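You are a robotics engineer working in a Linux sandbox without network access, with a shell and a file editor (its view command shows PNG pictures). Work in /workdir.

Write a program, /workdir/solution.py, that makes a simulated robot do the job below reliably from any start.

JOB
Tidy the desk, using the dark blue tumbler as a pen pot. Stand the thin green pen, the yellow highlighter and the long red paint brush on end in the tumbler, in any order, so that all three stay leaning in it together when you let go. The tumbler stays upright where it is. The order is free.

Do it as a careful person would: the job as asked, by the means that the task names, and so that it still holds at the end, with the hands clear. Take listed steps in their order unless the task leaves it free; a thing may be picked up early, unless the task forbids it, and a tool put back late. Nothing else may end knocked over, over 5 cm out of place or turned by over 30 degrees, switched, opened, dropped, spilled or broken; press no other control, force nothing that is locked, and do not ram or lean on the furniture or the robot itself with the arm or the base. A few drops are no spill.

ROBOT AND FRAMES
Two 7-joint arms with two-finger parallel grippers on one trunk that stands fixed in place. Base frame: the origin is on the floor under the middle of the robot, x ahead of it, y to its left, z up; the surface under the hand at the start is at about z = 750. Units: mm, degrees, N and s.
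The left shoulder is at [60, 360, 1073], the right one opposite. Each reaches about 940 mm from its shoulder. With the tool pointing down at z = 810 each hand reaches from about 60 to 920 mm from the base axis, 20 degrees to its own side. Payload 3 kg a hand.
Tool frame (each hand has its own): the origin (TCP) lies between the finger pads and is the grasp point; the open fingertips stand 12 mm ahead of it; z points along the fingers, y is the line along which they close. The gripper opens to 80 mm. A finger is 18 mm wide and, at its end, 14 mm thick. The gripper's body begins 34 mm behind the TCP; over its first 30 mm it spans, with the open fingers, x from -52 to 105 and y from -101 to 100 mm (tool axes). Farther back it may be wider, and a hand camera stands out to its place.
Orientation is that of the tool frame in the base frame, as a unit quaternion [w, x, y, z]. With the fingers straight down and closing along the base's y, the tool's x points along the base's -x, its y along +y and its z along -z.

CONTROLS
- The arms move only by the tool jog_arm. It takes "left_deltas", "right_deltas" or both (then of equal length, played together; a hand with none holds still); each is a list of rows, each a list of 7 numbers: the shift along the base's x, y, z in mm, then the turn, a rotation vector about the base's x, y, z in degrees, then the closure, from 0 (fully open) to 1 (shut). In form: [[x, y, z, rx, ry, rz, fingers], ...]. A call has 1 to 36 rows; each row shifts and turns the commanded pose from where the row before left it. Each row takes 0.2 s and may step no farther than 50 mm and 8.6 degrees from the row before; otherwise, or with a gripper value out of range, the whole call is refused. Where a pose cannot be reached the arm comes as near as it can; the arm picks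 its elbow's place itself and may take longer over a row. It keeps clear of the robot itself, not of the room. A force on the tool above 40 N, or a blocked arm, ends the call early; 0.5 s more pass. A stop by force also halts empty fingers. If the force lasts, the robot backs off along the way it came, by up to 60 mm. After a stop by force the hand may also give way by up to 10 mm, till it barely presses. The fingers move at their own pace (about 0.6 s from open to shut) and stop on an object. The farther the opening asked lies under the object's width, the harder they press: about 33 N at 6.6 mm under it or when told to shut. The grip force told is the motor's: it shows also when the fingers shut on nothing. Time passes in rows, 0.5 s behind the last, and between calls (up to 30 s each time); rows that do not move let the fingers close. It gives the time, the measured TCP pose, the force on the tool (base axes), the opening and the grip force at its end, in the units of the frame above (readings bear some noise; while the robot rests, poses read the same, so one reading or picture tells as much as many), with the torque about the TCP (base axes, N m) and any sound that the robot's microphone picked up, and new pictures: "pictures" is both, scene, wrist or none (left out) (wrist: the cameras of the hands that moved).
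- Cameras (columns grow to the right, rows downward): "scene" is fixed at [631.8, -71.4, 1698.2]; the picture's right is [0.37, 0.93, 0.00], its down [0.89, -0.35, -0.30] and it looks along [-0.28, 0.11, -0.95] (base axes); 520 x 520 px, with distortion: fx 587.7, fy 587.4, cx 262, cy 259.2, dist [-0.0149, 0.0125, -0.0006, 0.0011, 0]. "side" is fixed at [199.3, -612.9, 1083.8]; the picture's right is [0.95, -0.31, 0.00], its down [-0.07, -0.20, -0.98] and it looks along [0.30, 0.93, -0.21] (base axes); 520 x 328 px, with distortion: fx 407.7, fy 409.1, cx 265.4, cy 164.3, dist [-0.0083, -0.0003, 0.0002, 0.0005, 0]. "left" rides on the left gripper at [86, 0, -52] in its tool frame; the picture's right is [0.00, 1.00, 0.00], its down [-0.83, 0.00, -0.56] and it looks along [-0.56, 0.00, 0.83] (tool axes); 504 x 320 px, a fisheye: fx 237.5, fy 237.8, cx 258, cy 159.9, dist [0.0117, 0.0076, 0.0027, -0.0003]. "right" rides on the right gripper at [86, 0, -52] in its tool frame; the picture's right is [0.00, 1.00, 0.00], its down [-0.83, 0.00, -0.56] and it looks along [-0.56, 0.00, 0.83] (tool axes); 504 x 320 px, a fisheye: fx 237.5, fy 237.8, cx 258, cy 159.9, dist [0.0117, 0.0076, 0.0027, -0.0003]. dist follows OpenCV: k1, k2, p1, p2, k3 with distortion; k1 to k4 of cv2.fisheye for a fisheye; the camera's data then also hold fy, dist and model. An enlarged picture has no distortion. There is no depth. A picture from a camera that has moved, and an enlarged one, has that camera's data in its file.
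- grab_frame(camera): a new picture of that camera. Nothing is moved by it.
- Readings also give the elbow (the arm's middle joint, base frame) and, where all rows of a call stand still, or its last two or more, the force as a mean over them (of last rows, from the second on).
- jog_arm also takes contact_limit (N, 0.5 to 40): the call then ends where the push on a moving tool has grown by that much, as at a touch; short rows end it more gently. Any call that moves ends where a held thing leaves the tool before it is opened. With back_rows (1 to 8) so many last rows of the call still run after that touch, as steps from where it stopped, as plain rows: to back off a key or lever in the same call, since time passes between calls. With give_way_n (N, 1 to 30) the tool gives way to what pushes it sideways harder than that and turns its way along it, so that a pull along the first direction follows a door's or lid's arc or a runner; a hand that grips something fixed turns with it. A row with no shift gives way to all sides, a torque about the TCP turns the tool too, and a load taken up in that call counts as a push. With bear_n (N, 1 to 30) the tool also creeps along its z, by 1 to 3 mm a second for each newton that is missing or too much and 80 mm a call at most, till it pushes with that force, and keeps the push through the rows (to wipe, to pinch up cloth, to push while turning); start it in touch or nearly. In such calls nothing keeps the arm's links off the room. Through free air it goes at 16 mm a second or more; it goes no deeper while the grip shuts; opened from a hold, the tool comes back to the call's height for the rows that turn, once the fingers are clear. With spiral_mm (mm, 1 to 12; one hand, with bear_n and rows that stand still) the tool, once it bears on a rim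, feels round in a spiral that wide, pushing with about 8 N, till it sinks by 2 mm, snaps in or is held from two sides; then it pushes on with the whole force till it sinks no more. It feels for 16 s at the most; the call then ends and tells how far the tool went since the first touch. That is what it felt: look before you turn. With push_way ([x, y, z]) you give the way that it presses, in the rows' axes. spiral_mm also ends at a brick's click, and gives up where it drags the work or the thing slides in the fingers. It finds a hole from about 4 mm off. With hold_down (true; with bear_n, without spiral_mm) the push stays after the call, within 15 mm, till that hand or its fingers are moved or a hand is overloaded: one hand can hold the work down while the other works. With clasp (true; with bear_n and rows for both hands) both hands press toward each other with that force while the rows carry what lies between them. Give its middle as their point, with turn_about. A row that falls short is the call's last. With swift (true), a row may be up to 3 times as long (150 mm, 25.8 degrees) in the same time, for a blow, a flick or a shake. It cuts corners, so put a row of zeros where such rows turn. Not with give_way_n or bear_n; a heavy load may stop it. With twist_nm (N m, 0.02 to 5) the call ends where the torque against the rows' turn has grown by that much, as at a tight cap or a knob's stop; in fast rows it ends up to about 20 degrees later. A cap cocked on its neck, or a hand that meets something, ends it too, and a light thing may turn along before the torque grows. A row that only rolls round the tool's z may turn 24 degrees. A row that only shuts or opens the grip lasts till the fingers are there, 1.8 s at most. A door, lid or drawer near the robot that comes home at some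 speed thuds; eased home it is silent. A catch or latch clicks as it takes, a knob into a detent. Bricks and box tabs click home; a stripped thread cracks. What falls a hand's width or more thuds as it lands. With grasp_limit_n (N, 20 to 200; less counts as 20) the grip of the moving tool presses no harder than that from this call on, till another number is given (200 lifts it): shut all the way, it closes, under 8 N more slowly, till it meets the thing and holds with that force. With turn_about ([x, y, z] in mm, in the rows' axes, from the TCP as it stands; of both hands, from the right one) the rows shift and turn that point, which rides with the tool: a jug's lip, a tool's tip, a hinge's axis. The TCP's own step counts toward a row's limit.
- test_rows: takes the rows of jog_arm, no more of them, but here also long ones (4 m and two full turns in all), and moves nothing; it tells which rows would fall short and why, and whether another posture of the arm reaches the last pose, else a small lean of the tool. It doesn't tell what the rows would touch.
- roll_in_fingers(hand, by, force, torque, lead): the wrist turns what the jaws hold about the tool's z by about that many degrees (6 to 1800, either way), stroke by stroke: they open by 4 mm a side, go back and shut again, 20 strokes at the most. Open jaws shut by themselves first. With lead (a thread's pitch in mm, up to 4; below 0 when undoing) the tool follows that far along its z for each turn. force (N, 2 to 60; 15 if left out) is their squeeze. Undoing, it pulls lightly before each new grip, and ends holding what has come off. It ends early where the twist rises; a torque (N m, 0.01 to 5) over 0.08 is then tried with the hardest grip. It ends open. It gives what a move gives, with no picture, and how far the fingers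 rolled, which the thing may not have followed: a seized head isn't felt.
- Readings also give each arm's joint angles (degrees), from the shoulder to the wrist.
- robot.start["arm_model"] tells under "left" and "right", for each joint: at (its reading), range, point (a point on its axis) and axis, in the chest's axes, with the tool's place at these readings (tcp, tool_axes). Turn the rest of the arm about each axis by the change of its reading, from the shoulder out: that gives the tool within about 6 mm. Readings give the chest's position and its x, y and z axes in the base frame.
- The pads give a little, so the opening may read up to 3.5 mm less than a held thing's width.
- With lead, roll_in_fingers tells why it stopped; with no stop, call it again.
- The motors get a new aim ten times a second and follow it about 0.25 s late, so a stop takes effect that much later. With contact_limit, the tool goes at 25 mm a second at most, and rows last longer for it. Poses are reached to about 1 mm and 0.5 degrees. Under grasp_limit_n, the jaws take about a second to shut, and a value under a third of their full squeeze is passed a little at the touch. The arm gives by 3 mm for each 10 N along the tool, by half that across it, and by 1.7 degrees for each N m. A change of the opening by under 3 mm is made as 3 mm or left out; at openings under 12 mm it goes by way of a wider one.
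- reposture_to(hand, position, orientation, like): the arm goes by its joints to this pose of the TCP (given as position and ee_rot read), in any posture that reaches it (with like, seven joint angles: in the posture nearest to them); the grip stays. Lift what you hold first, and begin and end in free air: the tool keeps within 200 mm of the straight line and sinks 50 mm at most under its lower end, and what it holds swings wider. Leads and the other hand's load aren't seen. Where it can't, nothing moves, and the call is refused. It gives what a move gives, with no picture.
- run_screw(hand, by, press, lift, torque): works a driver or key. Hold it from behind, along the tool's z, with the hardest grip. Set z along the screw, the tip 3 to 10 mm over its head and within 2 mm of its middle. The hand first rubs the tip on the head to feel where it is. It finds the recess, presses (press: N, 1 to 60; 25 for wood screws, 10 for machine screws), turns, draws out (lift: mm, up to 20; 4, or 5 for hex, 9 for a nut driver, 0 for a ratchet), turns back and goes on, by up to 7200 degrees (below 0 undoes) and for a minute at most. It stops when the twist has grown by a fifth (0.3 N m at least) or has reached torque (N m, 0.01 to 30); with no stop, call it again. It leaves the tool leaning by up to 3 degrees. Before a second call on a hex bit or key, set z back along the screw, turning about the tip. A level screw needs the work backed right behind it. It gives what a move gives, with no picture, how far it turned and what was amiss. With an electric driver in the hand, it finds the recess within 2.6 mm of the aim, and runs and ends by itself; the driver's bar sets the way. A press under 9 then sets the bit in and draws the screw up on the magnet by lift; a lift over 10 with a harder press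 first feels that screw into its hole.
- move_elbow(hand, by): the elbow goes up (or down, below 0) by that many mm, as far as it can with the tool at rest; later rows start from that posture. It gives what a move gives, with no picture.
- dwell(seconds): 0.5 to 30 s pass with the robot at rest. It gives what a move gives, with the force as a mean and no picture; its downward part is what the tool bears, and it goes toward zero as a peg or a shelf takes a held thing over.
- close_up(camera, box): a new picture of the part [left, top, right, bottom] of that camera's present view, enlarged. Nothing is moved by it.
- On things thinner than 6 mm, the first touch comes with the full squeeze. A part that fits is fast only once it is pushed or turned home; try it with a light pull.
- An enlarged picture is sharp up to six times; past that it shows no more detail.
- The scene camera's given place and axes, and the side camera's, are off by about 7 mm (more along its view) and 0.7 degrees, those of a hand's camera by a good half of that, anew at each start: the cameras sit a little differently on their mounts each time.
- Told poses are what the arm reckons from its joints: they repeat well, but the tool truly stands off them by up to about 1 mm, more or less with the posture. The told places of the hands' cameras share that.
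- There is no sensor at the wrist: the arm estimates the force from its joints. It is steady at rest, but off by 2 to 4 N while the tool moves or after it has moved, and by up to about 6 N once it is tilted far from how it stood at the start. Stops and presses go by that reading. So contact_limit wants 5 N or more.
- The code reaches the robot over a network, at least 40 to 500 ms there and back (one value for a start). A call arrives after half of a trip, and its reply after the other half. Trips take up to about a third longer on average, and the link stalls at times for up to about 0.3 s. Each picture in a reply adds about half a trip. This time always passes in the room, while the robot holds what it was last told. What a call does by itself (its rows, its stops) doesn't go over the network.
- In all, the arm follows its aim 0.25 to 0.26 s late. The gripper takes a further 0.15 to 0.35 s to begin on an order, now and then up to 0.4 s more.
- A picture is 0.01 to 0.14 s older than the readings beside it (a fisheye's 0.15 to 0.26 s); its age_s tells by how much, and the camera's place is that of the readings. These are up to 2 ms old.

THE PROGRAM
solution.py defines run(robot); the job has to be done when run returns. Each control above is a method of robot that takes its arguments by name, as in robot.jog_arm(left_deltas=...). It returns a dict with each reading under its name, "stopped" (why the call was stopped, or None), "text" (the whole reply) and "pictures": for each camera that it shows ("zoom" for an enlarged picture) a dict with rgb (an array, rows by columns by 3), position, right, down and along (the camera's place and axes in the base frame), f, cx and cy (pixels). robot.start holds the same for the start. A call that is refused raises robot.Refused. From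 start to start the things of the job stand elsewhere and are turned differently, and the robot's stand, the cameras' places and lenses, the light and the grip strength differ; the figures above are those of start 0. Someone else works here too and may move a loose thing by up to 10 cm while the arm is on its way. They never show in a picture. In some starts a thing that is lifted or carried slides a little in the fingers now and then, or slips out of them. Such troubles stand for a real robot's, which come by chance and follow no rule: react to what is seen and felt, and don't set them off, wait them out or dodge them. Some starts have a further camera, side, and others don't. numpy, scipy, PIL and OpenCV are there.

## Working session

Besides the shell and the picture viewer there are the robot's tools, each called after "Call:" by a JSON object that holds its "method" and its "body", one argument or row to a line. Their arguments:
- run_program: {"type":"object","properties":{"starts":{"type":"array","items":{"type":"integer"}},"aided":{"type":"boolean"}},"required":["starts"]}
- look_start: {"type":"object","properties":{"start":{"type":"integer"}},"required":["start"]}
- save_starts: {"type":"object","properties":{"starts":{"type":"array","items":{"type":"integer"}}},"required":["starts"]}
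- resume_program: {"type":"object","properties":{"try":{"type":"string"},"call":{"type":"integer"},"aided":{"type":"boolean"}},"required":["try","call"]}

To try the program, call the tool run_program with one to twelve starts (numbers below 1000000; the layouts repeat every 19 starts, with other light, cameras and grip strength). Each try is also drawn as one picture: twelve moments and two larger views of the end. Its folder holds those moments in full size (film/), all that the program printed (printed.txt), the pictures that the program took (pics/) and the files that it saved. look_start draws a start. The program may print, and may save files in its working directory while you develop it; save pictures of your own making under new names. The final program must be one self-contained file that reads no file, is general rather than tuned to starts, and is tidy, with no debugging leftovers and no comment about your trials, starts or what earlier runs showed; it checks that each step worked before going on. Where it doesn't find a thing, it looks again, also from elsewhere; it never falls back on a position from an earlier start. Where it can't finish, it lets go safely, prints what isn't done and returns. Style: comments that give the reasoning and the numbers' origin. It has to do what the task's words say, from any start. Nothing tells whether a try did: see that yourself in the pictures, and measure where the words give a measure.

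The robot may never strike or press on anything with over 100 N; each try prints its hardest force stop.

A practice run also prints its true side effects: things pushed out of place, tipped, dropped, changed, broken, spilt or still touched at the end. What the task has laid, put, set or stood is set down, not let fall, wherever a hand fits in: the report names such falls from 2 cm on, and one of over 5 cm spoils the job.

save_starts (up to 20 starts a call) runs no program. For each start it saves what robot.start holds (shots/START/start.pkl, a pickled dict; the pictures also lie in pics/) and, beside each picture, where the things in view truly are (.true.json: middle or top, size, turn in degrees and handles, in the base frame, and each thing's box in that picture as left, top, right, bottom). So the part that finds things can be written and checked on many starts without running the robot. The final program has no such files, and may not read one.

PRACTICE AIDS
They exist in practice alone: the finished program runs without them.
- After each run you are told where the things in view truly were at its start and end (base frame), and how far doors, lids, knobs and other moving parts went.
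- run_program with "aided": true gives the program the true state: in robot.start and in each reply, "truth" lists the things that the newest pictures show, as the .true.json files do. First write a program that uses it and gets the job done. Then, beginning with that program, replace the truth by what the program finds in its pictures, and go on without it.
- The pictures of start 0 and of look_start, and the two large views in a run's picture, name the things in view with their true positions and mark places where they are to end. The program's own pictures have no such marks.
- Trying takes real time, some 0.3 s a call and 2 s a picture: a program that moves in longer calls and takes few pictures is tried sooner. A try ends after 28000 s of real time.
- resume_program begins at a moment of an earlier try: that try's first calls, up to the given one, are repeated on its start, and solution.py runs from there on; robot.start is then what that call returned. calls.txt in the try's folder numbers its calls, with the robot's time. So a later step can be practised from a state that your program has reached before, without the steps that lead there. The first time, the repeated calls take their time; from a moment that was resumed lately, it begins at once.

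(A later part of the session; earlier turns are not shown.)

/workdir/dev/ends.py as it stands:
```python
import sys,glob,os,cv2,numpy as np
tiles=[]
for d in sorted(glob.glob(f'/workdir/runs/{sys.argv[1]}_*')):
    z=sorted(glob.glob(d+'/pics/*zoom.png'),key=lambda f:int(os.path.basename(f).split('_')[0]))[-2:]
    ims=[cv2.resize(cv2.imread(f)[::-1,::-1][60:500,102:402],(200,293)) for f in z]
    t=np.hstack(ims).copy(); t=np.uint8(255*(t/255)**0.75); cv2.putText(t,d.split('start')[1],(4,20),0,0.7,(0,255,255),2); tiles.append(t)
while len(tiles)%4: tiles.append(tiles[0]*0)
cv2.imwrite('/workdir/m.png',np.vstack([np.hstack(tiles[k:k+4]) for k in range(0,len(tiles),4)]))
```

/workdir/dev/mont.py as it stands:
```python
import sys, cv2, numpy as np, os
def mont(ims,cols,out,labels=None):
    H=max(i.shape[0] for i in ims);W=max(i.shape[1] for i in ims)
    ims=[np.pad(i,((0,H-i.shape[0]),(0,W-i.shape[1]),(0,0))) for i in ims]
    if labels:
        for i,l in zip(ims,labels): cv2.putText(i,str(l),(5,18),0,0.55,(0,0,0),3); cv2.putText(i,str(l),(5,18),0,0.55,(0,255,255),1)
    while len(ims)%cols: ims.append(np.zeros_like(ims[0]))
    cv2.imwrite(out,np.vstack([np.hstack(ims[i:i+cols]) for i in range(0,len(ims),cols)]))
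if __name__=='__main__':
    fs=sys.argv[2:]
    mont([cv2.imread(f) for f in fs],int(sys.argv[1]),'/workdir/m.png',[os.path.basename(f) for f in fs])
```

```bash
cd /workdir; python3 dev/ends.py 026; cp m.png m1.png; f=$(ls runs/026_start7610/pics/*left.png runs/026_start7610/pics/*right.png | sort | tail -2); python3 dev/mont.py 2 $f; sed -n 1,149p dev/mock.py | cut -c1-220; sed -n 166,220p dev/mock.py | cut -c1-220
```

```text
# offline dry run: a kinematic mock of the robot, the finders replaced by noisy truth
import sys,time,pickle,json,glob,traceback
for _f in ('p1','p2','p2b','p3','p4'): exec(compile(open(f'/workdir/dev/{_f}.py').read(),_f,'exec'))
np.set_printoptions(precision=0,suppress=True,linewidth=200)
LAY=pickle.load(open('/workdir/dev/layouts.pkl','rb'))
def truth_rod(kind,t):
    return Rod.lying_at(kind,t['centre'][:2],t['yaw'],False)
class Body(Arm):
    def step(s,pos,R,extra=None):
        def ln(J,e): return J.T@np.linalg.solve(J@J.T+1e-5*np.eye(6),e)
        q=s.joints
        for _ in range(8):
            pts,ax,tcp,tool=s.chain(q); e=np.r_[(pos-tcp)/1000,cv2.Rodrigues(R@tool.T)[0][:,0]]
            if np.abs(e).max()<2e-4: break
            J=np.c_[np.cross(ax,tcp-pts)/1000,ax].T; st=ln(J,e); st*=min(1,0.15/np.abs(st).max())
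            al=np.clip(st,*(s.limits.T-q)); fr=al==st
            if not fr.all(): st=al*~fr+ln(J*fr,e-J@(al*~fr))
            q=np.clip(q+st,*s.limits.T)
        s.joints=q; _,_,s.pos,s.R=s.chain(q)
        ok=np.linalg.norm(s.pos-pos)<3 and np.linalg.norm(cv2.Rodrigues(R@s.R.T)[0])<0.03
        if ok: s.pos,s.R=pos,R
        return ok
    def elbow(s):
        for _ in range(200):
            pts,ax,tcp,tool=s.chain(s.joints); J=np.c_[np.cross(ax,tcp-pts)/1000,ax].T; n=np.linalg.svd(J)[2][-1]
            z=[s.chain(s.joints+d*0.02*n)[0][3,2] for d in(-1,0,1)]; k=int(np.argmax(z))
            q=s.joints+(k-1)*0.02*n
            if k==1 or (q<s.limits[:,0]).any() or (q>s.limits[:,1]).any(): break
            s.joints=q; s.step(s.pos,s.R)
    def put(s,b): return np.c_[s.pos+b[:,:3]@s.R.T,b[:,3]]
class Mock:
    class Refused(Exception): pass
    def __init__(s,layout,seed,scatter):
        s.rng=np.random.default_rng(seed); s.start=pickle.load(open(f'/workdir/shots/{layout}/start.pkl','rb')); T=LAY[layout]
        s.w=w=World(); w.post=np.array(T['boom swivel' if 'boom swivel' in T else 'lower boom arm']['pivot'][:2]); w.fixtures=fixtures_round(w.post)
        w.tumbler=np.array(T['travel tumbler']['centre'][:2]); w.lying={k:truth_rod(k,T[k.name]) for k in KINDS}
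        a,b,c,d=at_height(w.post+np.array([(71,349),(15,390),(-45,309),(12,268)]),DESK+7)
        w.clutter=[(a+u*(d-a),b+u*(c-b),8) for u in np.linspace(0,1,8)]
        s.b={h:Body(s,h) for h in('left','right')}
        for b in s.b.values(): b.pos,b.R=b.pose[:3].copy(),tool_axes(b.pose); b.held=None; b.step(b.pos,b.R)
        s.notes=[]; s.calls=0; s.scatter=scatter; s.moves=1 if scatter else 0; s.slip=None; s.slips=2 if scatter else 0
        for _ in range(scatter-1): s.disturb(KINDS[s.rng.integers(3)] if s.rng.random()<.7 else None)
    def on_desk(s,pts):
        o=np.float32([(-415,680),(-380,300),(-325,100),(-305,45),(-260,12),(300,10),(300,680)])
        return min(cv2.pointPolygonTest(o,tuple(map(float,p[:2]-s.w.post)),True) for p in pts)
    def disturb(s,kind,rod=None,far=100):
        w=s.w
        for _ in range(200):
            a=s.rng.uniform(0,360); sh=level_way(a)*s.rng.uniform(.3,1)*far
            if kind is None:
                t=w.tumbler; w.tumbler=None; st,w.standing=w.standing,{}; c=t+sh[:2]
                ok=w.gap(balls_at([at_height(c,DESK+10),at_height(c,RIM-30)],40))>10 and s.on_desk([c])>45; w.standing=st
                w.tumbler=c if ok else t
                if ok: w.standing={k:r.moved(sh) for k,r in st.items()}; return s.note(f'tumbler moved to {c-w.post}',False)
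            else:
                r=rod or w.lying[kind]; r=Rod.lying_at(kind,r.middle[:2]+sh[:2],bearing(r.way)+s.rng.normal(0,20),r.head_down)
                if w.gap(r.balls(),kind)>(1 if rod else 8) and s.on_desk([r.foot,r.top])>5: w.lying[kind]=r; return s.note(f'{kind.name} now at {r.middle[:2]-w.post} {bearing(r.way):.0f}',False)
        if rod: w.lying[kind]=Rod.lying_at(kind,w.post+(-230,250),0,False)
    def note(s,t,bad=True):
        t=('!! ' if bad else '   ')+t
        if not s.notes or s.notes[-1][:22]!=t[:22]: s.notes.append(t); print(t)
    def reply(s,stopped=None):
        s.calls+=1; r={'stopped':stopped,'pictures':{'left':0,'right':0,'zoom':0}}
        for h,b in s.b.items():
            x,y,z,w=Rotation.from_matrix(b.R).as_quat()
            r.update({f'{h}_position':b.pos.tolist(),f'{h}_ee_rot':[w,x,y,z],f'{h}_joint angles':np.degrees(b.joints).tolist(),f'{h}_opening':b.opening})
        return r
    def dwell(s,**k): return s.reply()
    grab_frame=close_up=dwell
    def move_elbow(s,hand,by): s.b[hand].elbow(); return s.reply()
    def test_rows(s,left_deltas=None,right_deltas=None):
        b=copy.copy(s.b['left' if left_deltas else 'right']); rows=np.array(left_deltas or right_deltas); s.tests=getattr(s,'tests',0)+1
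        if len(rows)>36 or np.linalg.norm(rows[:,:3],axis=1).sum()>4000 or np.linalg.norm(rows[:,3:6],axis=1).sum()>720: print('   test refused'); raise s.Refused()
        for row in rows:
            for _ in range(3):
                ok=b.step(b.pos+row[:3]/3,Rotation.from_rotvec(row[3:6]/3,degrees=True).as_matrix()@b.R); q=np.degrees(b.joints)
                if not ok or (abs(q[1])>78 and q[3]>163 and abs(q[2])>75): print('   test short',q); return {'text':'would fall short'}
        return {'text':'every row is in reach'}
    def world_rod(s,b): return b.held._replace(foot=b.pos+b.R@b.held.foot,top=b.pos+b.R@b.held.top)
    def jaws(s,b,c):
        o=80*(1-c); w=s.w
        if c==1 and not b.held:
            b.opening=0.
            for k,r in list(w.lying.items()):
                if segment_distance(b.pos*(1,1,0),r.foot*(1,1,0),r.top*(1,1,0))<9 and b.pos[2]<DESK+22:
                    yaw=bearing(-b.R[:,0]); 
                    if r.way@level_way(yaw)<0: r=r.with_foot(not r.head_down)
                    r=squared(r,np.r_[b.pos,yaw]); f,t=(np.array([r.foot,r.top])-b.pos)@b.R
                    b.held=r._replace(foot=f,top=t); del w.lying[k]; b.opening=2*k.radius-1
                    s.slip=s.rng.integers(3,14) if s.slips and s.rng.random()<.3 else None
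                    s.pivot=s.rng.normal(0,6) if s.scatter and s.rng.random()<.3 else 0
                    break
        elif c<1:
            b.opening=o
            if b.held:
                r=s.world_rod(b); b.held=None; k=r.kind; low=min(r.foot[2],r.top[2])
                if np.linalg.norm(r.foot[:2]-w.tumbler)<30 and r.way[2]>.8:
                    if low>FLOOR+20: s.note(f'{k.name} fell {low-FLOOR:.0f} into the tumbler')
                    lean=unit(r.way[:2]+1e-6); c=r.foot[:2]+np.linspace(0,70,141)[:,None]*lean; c=c[np.linalg.norm(c-w.tumbler,axis=1)<37-k.radius][-1]
                    f=at_height(r.foot[:2],FLOOR); w.standing[k]=r._replace(foot=f,top=f+k.length*unit(at_height(c,RIM)-f))
                else:
                    if low>DESK+25: s.note(f'{k.name} fell {low-DESK:.0f}')
                    w.lying[k]=Rod.lying_at(k,r.middle[:2]+s.rng.normal(0,3,2),bearing(r.way)+s.rng.normal(0,3),r.head_down)
    def jog_arm(s,left_deltas=None,right_deltas=None,contact_limit=None):
        side='left' if left_deltas else 'right'; b=s.b[side]; o=s.b['right' if left_deltas else 'left']; w=s.w; rows=np.array(left_deltas or right_deltas)
        assert len(rows)<=36 and np.linalg.norm(rows[:,:3],axis=1).max()<=50 and np.linalg.norm(rows[:,3:6],axis=1).max()<=8.6,'refused'
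        for row in rows:
            if row[6]!=b.closure: b.closure=row[6]; s.jaws(b,row[6])
            p0,R0,q0=b.pos,b.R,b.joints
            if not b.step(p0+row[:3],Rotation.from_rotvec(row[3:6],degrees=True).as_matrix()@R0): s.note(f'{side} fell short q={np.degrees(b.joints)}'); return s.reply()
            hand=b.put(b.hand(b.opening)); rod=b.held and s.world_rod(b); kind=rod and rod.kind
            deep=DESK-min(lowest(hand[:24]),lowest(hand[:]) ,99999 if not rod else min(lowest(rod.balls()),rod.foot[2]-3 if rod.way[2]>.8 else 9999))
            if deep>1.0 and row[2]<0:
                if not contact_limit: s.note(f'{side} hit the desk')
                b.step(b.pos+UP*(deep-1),b.R); return s.reply('touch')
            g=w.gap(hand,None,True)
            if g<-1.5 and not(w.standing and np.linalg.norm(b.pos[:2]-w.tumbler)<75 and b.pos[2]<960 and b.opening>2 and not rod): s.note(f'{side} hand hits by {-g:.0f} at {b.pos-at_height(w.tumbler,0)} from the tumbler'
            if rod:
                st,w.standing=w.standing,{}; g=w.gap(rod.balls(),None,True); w.standing=st
                if g<-3: s.note(f'held rod hits by {-g:.0f} at {rod.foot-at_height(w.tumbler,0)}')
            L=b.link_balls(b.joints)
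            if w.gap(L)<0 : s.note(f'{side} links hit by {-w.gap(L):.0f}')
            if capsule_gap(L,o.capsules())<-15: s.note('arms touch')
            if rod and row[2]>10 and s.pivot:
                r=Rotation.from_euler('y',s.pivot,degrees=True); b.held=b.held._replace(foot=r.apply(b.held.foot),top=r.apply(b.held.top)); s.pivot=0
            if rod and s.slip is not None and np.abs(row[:3]).max()>8:
                s.slip-=1
                if s.slip<=0:
                    s.slip=None; s.slips-=1; b.held=None; b.opening=0.; s.disturb(kind,rod,60); return s.reply('the held thing left the tool')
            if s.moves and not rod and contact_limit and 820<b.pos[2]<826 and s.rng.random()<.5:
                s.moves-=1; k=min(w.lying,key=lambda k:segment_distance(b.pos,w.lying[k].foot,w.lying[k].top)); 
                for _ in range(20):
                    old=w.lying[k]; s.disturb(k)
                    if w.gap(hand-(0,0,55,0))>3: break
                    w.lying[k]=old
        return s.reply()
class View:
    def __init__(s,camera,*a): s.camera=camera
    def hide(s,b): pass
    def correct(s,m): pass
    def of_desk(s,c): return s
def calibrate(v): return {'left':0,'right':0}
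def find_post(v): return M.w.post+M.rng.normal(0,1.5,2),1
def find_clutter(v): return list(M.w.clutter)
def find_tumbler(v,near=None): return M.w.tumbler+M.rng.normal(0,.8,2),1
def find_lying(v,k,before=None):
    r=M.w.lying.get(k)
    if not r: return Rod.lying_at(k,(0,0),0,False),0
    r=r.with_foot(False); return Rod.lying_at(k,r.middle[:2]+M.rng.normal(0,.7,2),bearing(r.way)+M.rng.normal(0,.4),False),1
def loss(p,held,wps):
    f,t=from_tool(steps([p.arm.pose,*wps]),np.array([held.foot,held.top])).transpose(1,0,2)
    room=np.array([min(cv2.pointPolygonTest(np.float32(DESK_END),s,True),60-s[0]) for s in (f+t)[:,:2]/2-p.world.post]); return norm.sf(room/(20+70*np.abs(unit(t-f)[:,2])))
_sc=Planner.safest_carry
def sc(s,held,ins):
    t=time.process_time(); r=_sc(s,held,ins); t=time.process_time()-t; pl=s.route(ins.entry,held,down_and_out(ins)).waypoints; a,b=loss(s,held,pl),loss(s,held,r)
    print('CARRY',held.kind.name[:3],'plain %d %.2f safe %d %.2f'%(len(a),a.sum(),len(b),b.sum()),len(pl),len(r),'%.1fs'%t); return r
Planner.safest_carry=sc
if __name__=='__main__':
    scatter=int(sys.argv[1]); seeds=[]
    for a in sys.argv[2:]: seeds+=list(range(*map(int,a.split(':')))) if ':' in a else [int(a)]
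    for seed in seeds:
        print('=====',seed,'layout',seed%19); M=Mock(seed%19,seed,scatter); M.errands=M.shifts=0; t=time.process_time()
        try: run(M)
        except Exception: traceback.print_exc(file=sys.stdout)
        bad=[n for n in M.notes if n[0]=='!']
        print('RESULT',seed,'OK' if len(M.w.standing)==3 else 'FAIL','errands',M.errands,'shifts',M.shifts,'bad',len(bad),'calls',M.calls,'tests',M.tests,'cpu %.0f'%(time.process_time()-t),flush=True)
```

View /workdir/m1.png

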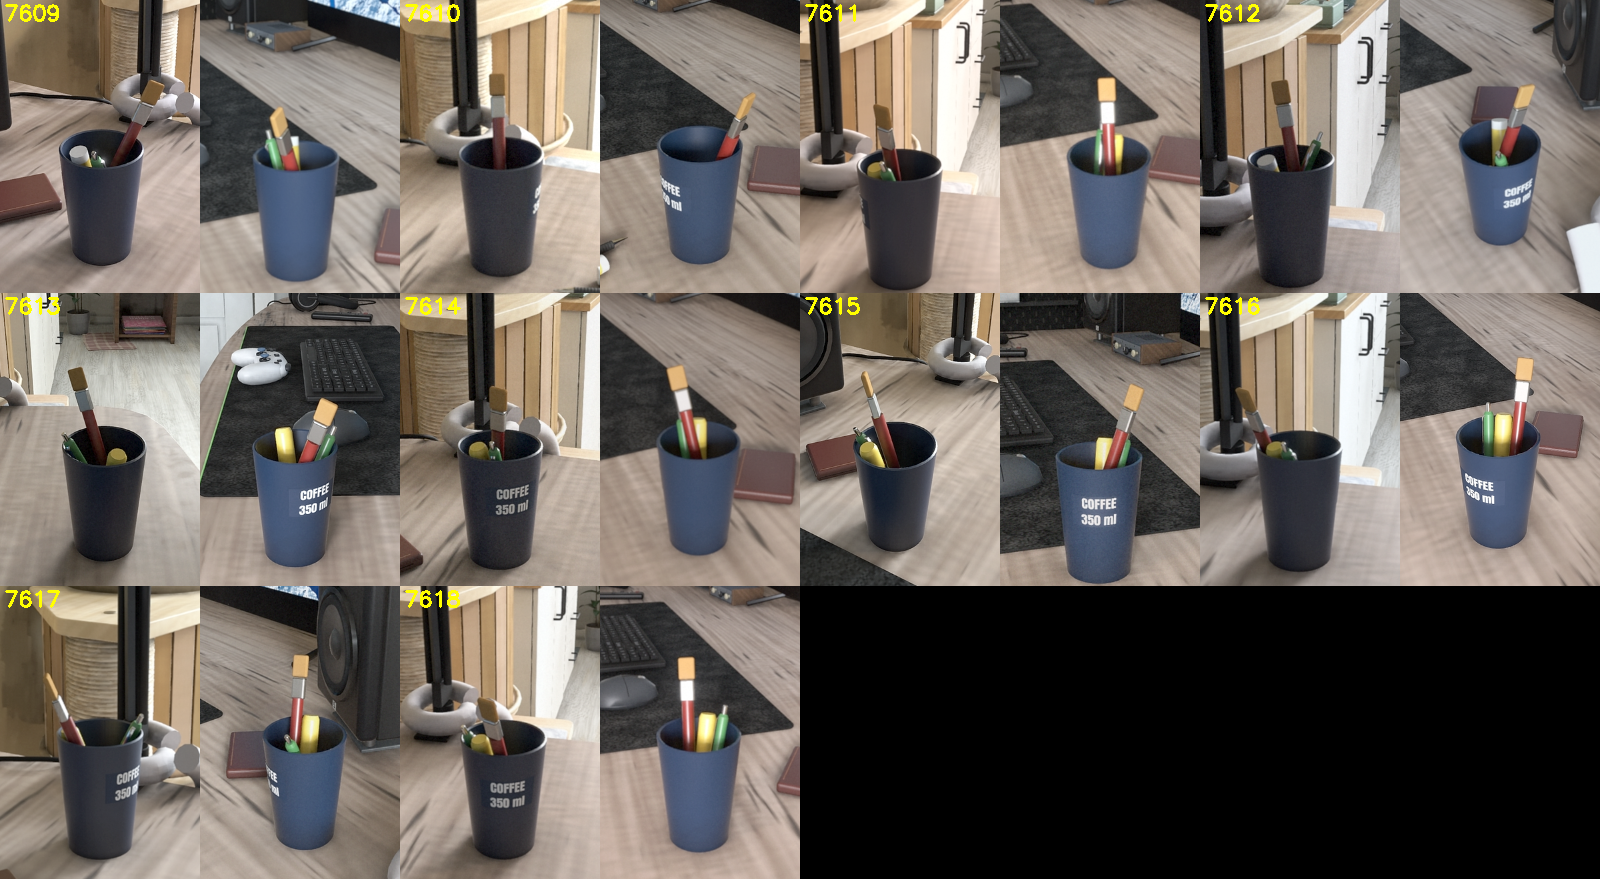

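View /workdir/m.png

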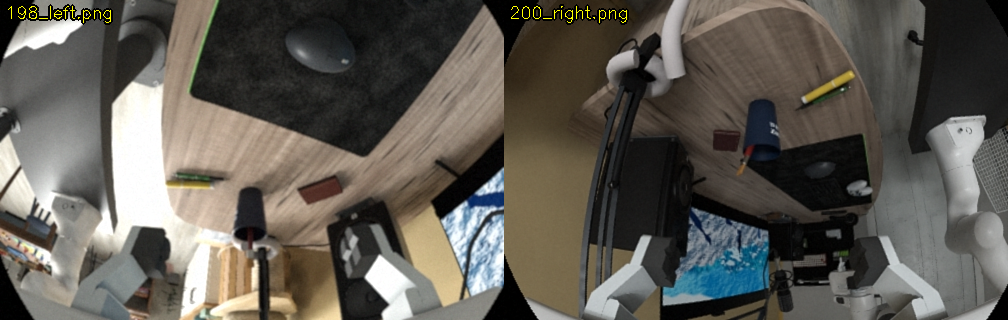

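```bash
cd /workdir; ls; cmp solution.py dev/final_v6.py && echo same; wc -l dev/p*.py; cat dev/build.sh
```

```text
dev
m.png
m1.png
m2.png
m_left.png
m_right.png
m_scene.png
m_side.png
pics
runs
shots
solution.py
start0
tab.py
same
  438 dev/p1.py
  145 dev/p2.py
  271 dev/p2b.py
  341 dev/p3.py
  356 dev/p4.py
   19 dev/prheld.py
 1570 total
#!/bin/bash
cd /workdir; cat dev/p1.py dev/p2.py dev/p2b.py dev/p3.py dev/p4.py > solution.py
[ "$1" = rec ] && cat dev/rec.py >> solution.py
python3 -c "import ast;ast.parse(open('solution.py').read())"; wc -l solution.py
```

```bash
cd /workdir; cat dev/p1.py
```

```text
"""Stand a pen, a highlighter and a paint brush on end in a tumbler.

Each of the three (a "rod" below) is pinched near one end with the hand leaning back along it, so that a
turn of the wrist stands it up with the hand still above it. It is then lowered along a free line into the
tumbler until its foot touches the floor, and let go. One arm works at a time. The other waits at its home
pose, from where its camera watches the tumbler and how the rod sits in the fingers.

Units are mm, degrees and N. A pose is (x, y, z, yaw, roll, pitch): the TCP, and turns about z, x and y of a
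hand that points straight down with its camera toward the robot. Yaw is not wrapped, so it also tells which
way round the wrist is wound.
"""
import contextlib
import copy
import functools
import itertools
from collections import Counter, namedtuple

import cv2
import numpy as np
from scipy.optimize import least_squares, minimize
from scipy.spatial.transform import Rotation

# ---------------------------------------------------------------- sizes of the things and of the robot

DESK = 750.0                     # the desk's top, as the robot's description gives it
WORK_AREA = (230, 800, -330, 400)  # x and y range searched: the end of the desk that both arms reach

# Outlines measured on maps of the desk, from the foot of the microphone boom's post: the mat's end, and the desk's.
MAT = np.array([(-359, 680), (-353, 455), (52, 464), (48, 680)])
DESK_END = np.array([(-415, 680), (-380, 300), (-325, 100), (-305, 45), (-260, 12), (300, 10), (300, 680)])

# The tumbler is a cone, 115 high, 79 across at the rim and 60 at the base; its floor lies 3 above the desk.
RIM, FLOOR = DESK + 115, DESK + 3
RIM_RADIUS, BASE_RADIUS, WALL = 39.5, 30.0, 2.5

# A rod runs from its tail to its head (the highlighter's cap, the pen's point, the brush's bristles).
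# `bands` are its stretches of colour, (from, to, tone, weight) measured from the tail, its own paint first.
# `holds` are the ways to hold it, (head down?, distance from the foot to the pinch, cost): the pinch has to
# stay about at the rim, 112 over the floor, and leave some length beyond it. The pen goes in point down
# and the brush bristles up.
Kind = namedtuple("Kind", "name length radius bands holds")
HIGHLIGHTER = Kind("highlighter", 122, 8.5,
                   bands=((7, 122, "yellow", 1), (0, 7, "white", 0.3)), holds=((True, 110, 0), (False, 110, 0)))
PEN = Kind("pen", 142, 5.0,
           bands=((10, 92, "green", 1), (92, 125, "dark", 0.3)), holds=((True, 122, 0), (True, 114, 10)))
BRUSH = Kind("paint brush", 183, 6.0,
             bands=((0, 140, "red", 1), (160, 183, "yellow", 0.3)), holds=((False, 130, 0), (False, 150, 8)))
KINDS = (HIGHLIGHTER, PEN, BRUSH)  # shortest first: the fingers then stay above what is already in the tumbler

UP = np.array([0.0, 0.0, 1.0])
HAND_DOWN = np.diag([-1.0, 1.0, -1.0])
FULL_OPENING = 80.0
MOST_ROWS = 36
OVERHEAD = 1010.0  # a TCP this high clears the tallest thing, the brush in the tumbler, by 60
TOUCH = 7.0  # N; the force reading drifts by up to 4 while the arm moves

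# Home: high beside the work area, short of the microphone boom, the camera looking across the desk.
HOME = {"left": np.array([415.0, 385, 1085, -66, 0, -10]), "right": np.array([415.0, -280, 1085, 66, 0, -10])}


class Trouble(Exception):
    """A step did not work, but may on another try; the message says what was seen or felt."""


class GivenUp(Exception):
    """There is no safe way to go on."""


# ---------------------------------------------------------------- geometry

def unit(v):
    return v / np.linalg.norm(v, axis=-1, keepdims=True)


def shortfall(value, enough):
    return np.maximum(enough - value, 0)


def bearing(vector):
    return np.degrees(np.arctan2(vector[1], vector[0]))


def wound_near(yaw, near):
    return yaw + 360 * round((near - yaw) / 360)


def grid(*values):
    """All combinations of the values, one in each row."""
    return np.array(list(itertools.product(*values)), float)


def ring(radius, count):
    angle = np.linspace(0, 2 * np.pi, count, endpoint=False)
    return radius * np.c_[np.cos(angle), np.sin(angle)]


def at_height(xy, z):
    xy = np.asarray(xy, float)
    return np.concatenate([xy, np.broadcast_to(z, xy.shape[:-1])[..., None]], axis=-1)


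def level_way(degrees):
    return at_height(np.stack([np.cos(np.radians(degrees)), np.sin(np.radians(degrees))], axis=-1), 0)


def tool_axes(pose):
    return Rotation.from_euler("ZXY", np.asarray(pose)[..., 3:], degrees=True).as_matrix() @ HAND_DOWN


def from_tool(poses, points):
    """Where points of the tool frame lie at each of the poses: an array of poses by points by 3."""
    poses = np.atleast_2d(poses)
    return poses[:, None, :3] + np.einsum("nab,mb->nma", tool_axes(poses), points)


def shifted(pose, shift):
    moved = np.array(pose, float)
    moved[..., :3] += shift
    return moved


def steps(waypoints, mm=28.0, degrees=6.0):
    """The poses after the first waypoint, in steps well within a row's limits (50 mm, 8.6 degrees)."""
    poses = []
    for a, b in zip(waypoints, waypoints[1:]):
        turn = np.hypot(np.abs(b - a)[3:5].sum(), b[5] - a[5])
        count = int(np.ceil(max(np.linalg.norm(b[:3] - a[:3]) / mm, turn / degrees, 1)))
        poses.extend(np.linspace(a, b, count + 1)[1:])
    return np.array(poses)


def segment_distance(points, a, b):
    along = b - a
    share = np.clip((points - a) @ along / max(along @ along, 1e-9), 0, 1)
    return np.linalg.norm(points - a - share[..., None] * along, axis=-1)


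def balls_at(centres, radius):
    """Rows of (x, y, z, radius): everything that moves is modelled as such balls."""
    centres = np.asarray(centres, float)
    return np.concatenate([centres, np.full(centres.shape[:-1] + (1,), float(radius))], axis=-1)


def hand_balls(side, opening):
    """A hand in its tool frame, as measured in pictures; fine at the fingers, which enter the tumbler."""
    gap = opening / 2
    pads = balls_at(grid((-6.5, 6.5), (gap + 3, gap + 11.5), (9, 1.5, -6)), 3)
    flare = balls_at([(x, gap + y, z) for x in (-5.5, 5.5) for y, z in ((13, -14), (18, -22), (21, -30))], 5)
    finger = np.vstack([pads, flare])
    left = np.vstack([
        finger, finger * (1, -1, 1, 1),
        balls_at(grid((-13, 13), np.linspace(-93, 93, 14), (-43,)), 9),      # the body's front edges
        balls_at(grid((0,), np.linspace(-80, 80, 7), (-62, -94)), 25),       # the body
        balls_at(grid((-44,), (-9, 9), (-56, -67, -78)), 9),                 # the block on its back
        balls_at([(95, 0, -68)], 23),                                        # the camera
        balls_at([(72, 0, -78), (55, 0, -86), (38, 0, -92)], 11),            # its stalk
        balls_at([(0, 0, -135)], 52),                                        # the last link
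        balls_at(grid((-23, 0, 23), (45, 61, 77), (-117, -135)), 13),        # its handle
    ])
    return left if side == "left" else left * (1, -1, 1, 1)


class Rod(namedtuple("Rod", "kind foot top head_down")):
    """A rod's axis. `foot` is the end that goes down into the tumbler: the head if `head_down`, else the tail."""

    @classmethod
    def lying_at(cls, kind, xy, degrees, head_down):
        middle, half = at_height(xy, DESK + kind.radius), kind.length / 2 * level_way(degrees)
        return cls(kind, middle - half, middle + half, head_down)

    @property
    def middle(self):
        return (self.foot + self.top) / 2

    @property
    def way(self):
        return unit(self.top - self.foot)

    @property
    def level_pitch(self):
        """Of a rod in the tool frame: the pitch of the hand at which it lies level."""
        return np.degrees(np.arctan2(-self.way[2], -self.way[0]))

    def in_tool(self, pose):
        foot, top = (np.array([self.foot, self.top]) - pose[:3]) @ tool_axes(pose)
        return self._replace(foot=foot, top=top)

    def in_room(self, pose):
        foot, top = from_tool(pose, np.array([self.foot, self.top]))[0]
        return self._replace(foot=foot, top=top)

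    def with_foot(self, head_down):
        return self if head_down == self.head_down else Rod(self.kind, self.top, self.foot, head_down)

    def moved(self, shift):
        return self._replace(foot=self.foot + shift, top=self.top + shift)

    def apart(self, other):
        """How far the ends of two sightings of the rod lie apart."""
        other = other.with_foot(self.head_down)
        return max(np.linalg.norm(self.foot - other.foot), np.linalg.norm(self.top - other.top))

    def balls(self):
        inset = self.kind.radius * self.way
        return balls_at(np.linspace(self.foot + inset, self.top - inset, 16), self.kind.radius)

    def capsule(self):
        inset = self.kind.radius * self.way
        return self.foot + inset, self.top - inset / 2, self.kind.radius


class World:
    """What a moving arm has to keep clear of, as last seen."""

    def __init__(self):
        self.tumbler = None   # (x, y) of its axis
        self.lying = {}       # kind: Rod on the desk
        self.standing = {}    # kind: Rod in the tumbler
        self.lay_at = {kind: [] for kind in KINDS}  # the places from which each rod has had to be shifted
        self.post = None      # (x, y) of the microphone boom's post
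        self.fixtures = []    # capsules (end, end, radius) round the boom and its neighbours
        self.clutter = []     # capsules round other things on the desk

    def gap(self, balls, without=None, hollow=False):
        """Least distance from each set of balls (..., n, 4) to the things; the desk's top is not counted."""
        rods = [rod.capsule() for rod in (*self.lying.values(), *self.standing.values()) if rod.kind is not without]
        gap = capsule_gap(balls, self.fixtures + self.clutter + rods)
        if self.tumbler is None:
            return gap
        section = np.stack([np.linalg.norm(balls[..., :2] - self.tumbler, axis=-1), balls[..., 2]], axis=-1)
        rim = np.array([RIM_RADIUS - WALL / 2, RIM - WALL / 2])
        shell = segment_distance(section, np.array([BASE_RADIUS - WALL / 2, DESK]), rim) - WALL / 2
        if not hollow:
            shell = np.where(section[..., 0] < rim[0], section[..., 1] - RIM, shell)
        return np.minimum(gap, (shell - balls[..., 3]).min(axis=-1))


def capsule_gap(balls, capsules, far=60.0):
    """Least distance from each set of balls to the capsules (end, end, radius); those `far` from all are skipped."""
    centres = balls[..., :3]
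    margin = balls[..., 3].max() + far
    low, high = centres.reshape(-1, 3).min(axis=0) - margin, centres.reshape(-1, 3).max(axis=0) + margin
    distance = np.full(centres.shape[:-1], margin)
    for a, b, radius in capsules:
        if (np.minimum(a, b) - radius < high).all() and (np.maximum(a, b) + radius > low).all():
            distance = np.minimum(distance, segment_distance(centres, a, b) - radius)
    return (distance - balls[..., 3]).min(axis=-1)


def fixtures_round(post):
    """Capsules round the microphone boom and the furniture by it, from the found foot of its post."""
    parts = (
        ((0, 0, 0), (0, 25, 505), 32),           # the post
        ((0, 25, 505), (0, 556, 490), 40),       # the boom, across the desk
        ((0, 580, 480), (0, 740, 370), 95),      # the microphone in its mount
        ((0, 5, -8), (0, 5, -8), 72),            # the sock knotted round the post
        ((-75, 25, 28), (-95, -25, 5), 22),      # its end, over the desk's edge
        ((238, 261, 0), (238, 261, 260), 148),   # the speaker
        ((-215, 628, 5), (-155, 628, 5), 42),    # the mouse
        ((330, 450, 250), (330, 1100, 250), 150),  # the monitor
        ((190, -290, 0), (190, -290, 330), 240),   # the cat tree beside the desk
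    )
    origin = at_height(post, DESK)
    return [(origin + a, origin + b, radius) for a, b, radius in parts]


# ---------------------------------------------------------------- an arm

class Arm:
    """One arm: its readings, a model of its joints, and its moves."""

    def __init__(self, robot, side):
        self.robot, self.side = robot, side
        model = robot.start["arm_model"][side]
        chest, origin = np.array(robot.start["chest axes"], float).T, np.array(robot.start["chest position"], float)
        self.zero, self.limits = np.radians(model["at"]), np.radians(model["range"])
        self.points = np.array(model["point"]) @ chest.T + origin
        self.axes = unit(np.array(model["axis"]) @ chest.T)
        self.tcp, self.tool = chest @ model["tcp"] + origin, chest @ np.array(model["tool_axes"]).T
        self.cross = np.array([np.cross(np.eye(3), axis) for axis in self.axes])
        self.pose = np.zeros(6)
        self.closure = 0.0
        self.home_joints = None
        self.read(robot.start)

    def read(self, reply):
        w, x, y, z = reply[f"{self.side}_ee_rot"]
        turn = Rotation.from_quat([x, y, z, w]) * Rotation.from_matrix(HAND_DOWN)
        yaw, roll, pitch = turn.as_euler("ZXY", degrees=True)
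        self.pose = np.array([*reply[f"{self.side}_position"], wound_near(yaw, self.pose[3]), roll, pitch])
        self.joints = np.radians(reply[f"{self.side}_joint angles"])
        self.opening = reply[f"{self.side}_opening"]
        self.way_here = [self.pose]

    def after(self, waypoints, joints):
        """A stand-in for planning ahead: this arm as it will stand after going through the waypoints."""
        arm = copy.copy(self)
        arm.pose, arm.joints, arm.way_here = waypoints[-1], joints, self.way_here and [*self.way_here, *waypoints]
        return arm

    def at_home(self):
        """A stand-in for this arm back at home, by whatever way."""
        arm = copy.copy(self)
        arm.pose, arm.joints, arm.way_here = HOME[self.side], self.home_joints, None
        return arm

    def gets_here(self):
        """Of a stand-in: whether the robot itself, which also knows where its trunk is, finds the way here in reach."""
        if not self.way_here:
            return True
        for pace in (3, 6, 12):  # test_rows takes long rows, but no more than 36
            poses = steps(self.way_here, 28 * pace, 6 * pace)
            if len(poses) <= MOST_ROWS:
                break
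        try:
            reply = self.robot.test_rows(**self.rows([self.way_here[0], *poses]))
        except self.robot.Refused:  # over 4 m or two turns in all
            return False
        return "fall short" not in reply["text"]

    def wound_up(self):
        """At home: by how many degrees the joints are off their usual angles, beyond the 20 that do no harm."""
        return max(np.degrees(np.abs(self.joints - self.home_joints).max()) - 20, 0)

    def chain(self, joints):
        """Each joint's point and axis, the TCP and the tool's axes at these joint angles."""
        change = (joints - self.zero)[:, None, None]
        turns = np.eye(3) + np.sin(change) * self.cross + (1 - np.cos(change)) * self.cross @ self.cross
        turn, shift, points, axes = np.eye(3), np.zeros(3), [], []
        for point, axis, own in zip(self.points, self.axes, turns):
            points.append(turn @ point + shift)
            axes.append(turn @ axis)
            turn = turn @ own
            shift = points[-1] - turn @ point
        return np.array(points), np.array(axes), turn @ self.tcp + shift, turn @ self.tool

    def follow(self, poses):
        """The joint angles along the poses, or None if the arm would fall short or whip through a dead point.

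        jog_arm moves the joints as little as it can and leaves it to the others when one is at its end, so
        least-norm steps foretell its postures to a few degrees."""
        def least_norm(jacobian, error):
            return jacobian.T @ np.linalg.solve(jacobian @ jacobian.T + 1e-6 * np.eye(6), error)

        joints, track = self.joints, []
        for pose, wanted in zip(poses, tool_axes(poses)):
            before = joints
            for _ in range(2):
                points, axes, tcp, tool = self.chain(joints)
                error = np.r_[(pose[:3] - tcp) / 1000, cv2.Rodrigues(wanted @ tool.T)[0][:, 0]]
                jacobian = np.c_[np.cross(axes, tcp - points) / 1000, axes].T
                step = least_norm(jacobian, error)
                allowed = np.clip(step, *(self.limits.T - joints))
                free = allowed == step
                if not free.all():
                    step = allowed * ~free + least_norm(jacobian * free, error - jacobian @ (allowed * ~free))
                joints = joints + step
            room = np.where(joints < before, joints - self.limits[:, 0], self.limits[:, 1] - joints)
            near_end = room < np.radians(3)
            # The others can stand in for one joint that rolls, but hardly for one that bends (every second one).
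            if near_end.sum() > 1 or near_end[1::2].any() or np.abs(joints - before).max() > np.radians(20):
                return None
            track.append(joints)
        return np.array(track)

    def hand(self, opening):
        return hand_balls(self.side, opening)

    def link_balls(self, joints):
        """Forearm and wrist. The elbow stays near the shoulder, where there is nothing to hit."""
        points, axes, tcp, tool = self.chain(joints)
        wrist, across = points[4], axes[5]
        back = axes[4] * np.sign(axes[4] @ (points[3] - wrist))
        forearm = [(*(wrist + b * back + side * across), r) for b, side, r in (
            (330, 0, 70), (230, 0, 80), (150, 60, 62), (150, -60, 62), (70, 75, 58), (70, -75, 58), (0, 75, 60),
            (0, -75, 60), (0, 0, 65))]
        head = [(*(tcp + z * tool[:, 2] + side * across), 56) for z, side in ((-245, 0), (-200, 25), (-200, -25))]
        return np.array(forearm + head)

    def column(self):
        """A capsule round the arm's base and shoulder."""
        return at_height(self.points[0, :2], DESK), self.points[0], 115

    def capsules(self):
        """The whole arm as it stands, as an obstacle for the other one."""
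        points, _, tcp, tool = self.chain(self.joints)
        body = tcp - 65 * tool[:, 2]
        return [self.column(), (points[0], points[3], 100), (points[3], points[4], 130),
                (tcp - 110 * tool[:, 2], tcp - 230 * tool[:, 2], 95),
                (body - 65 * tool[:, 1], body + 65 * tool[:, 1], 80), (body, body + 95 * tool[:, 0], 30)]

    def rows(self, path):
        """The argument for jog_arm that leads along the path from its first pose on."""
        axes = tool_axes(path)
        turns = Rotation.from_matrix(axes[1:] @ axes[:-1].transpose(0, 2, 1)).as_rotvec(degrees=True)
        rows = np.c_[np.diff(path, axis=0)[:, :3], turns, np.full(len(turns), self.closure)]
        return {f"{self.side}_deltas": rows.tolist()}

    def jog(self, poses, **options):
        """Run through the poses and make sure of having arrived; gives the reason if the move was stopped."""
        for first in range(0, len(poses), MOST_ROWS):
            part = poses[first:first + MOST_ROWS]
            reply = self.robot.jog_arm(**self.rows([self.pose, *part]), **options)
            self.pose = (self.pose + part[-1]) / 2  # near enough to tell how the yaw is wound, wherever it stopped
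            self.read(reply)
            if reply["stopped"]:
                return reply["stopped"]
            miss = np.abs(self.pose - part[-1])
            if miss[:3].max() > 5 or miss[3:].max() > 3:
                raise Trouble(f"the {self.side} hand fell short of its aim")
        return None

    def move(self, *waypoints):
        """Go through the waypoints in free air."""
        stopped = self.jog(steps([self.pose, *waypoints]))
        if stopped:
            raise Trouble(stopped)

    def feel(self, goal, mm):
        """Go slowly toward `goal` in rows of `mm`; tells whether a touch ended the move."""
        stopped = self.jog(steps([self.pose, goal], mm=mm), contact_limit=TOUCH)
        if stopped and self.closure == 1 and "left the tool" in stopped:
            raise Trouble(stopped)
        return bool(stopped)

    def set_down(self, goal, way):
        """Go down against `way` till a touch, expected at `goal`, and ease off; the last bit is felt in short rows."""
        touched = self.feel(shifted(goal, 9 * way), 5) or self.feel(shifted(goal, -5 * way), 0.8)
        if touched:
            self.move(shifted(self.pose, way))

    def raise_elbow(self):
        """With the elbow at its highest the arm is in one and the same posture, however it came to this pose."""
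        self.read(self.robot.move_elbow(hand=self.side, by=300))

    def set_jaws(self, opening):
        self.closure = 1 - opening / FULL_OPENING
        self.jog(self.pose[None])
```

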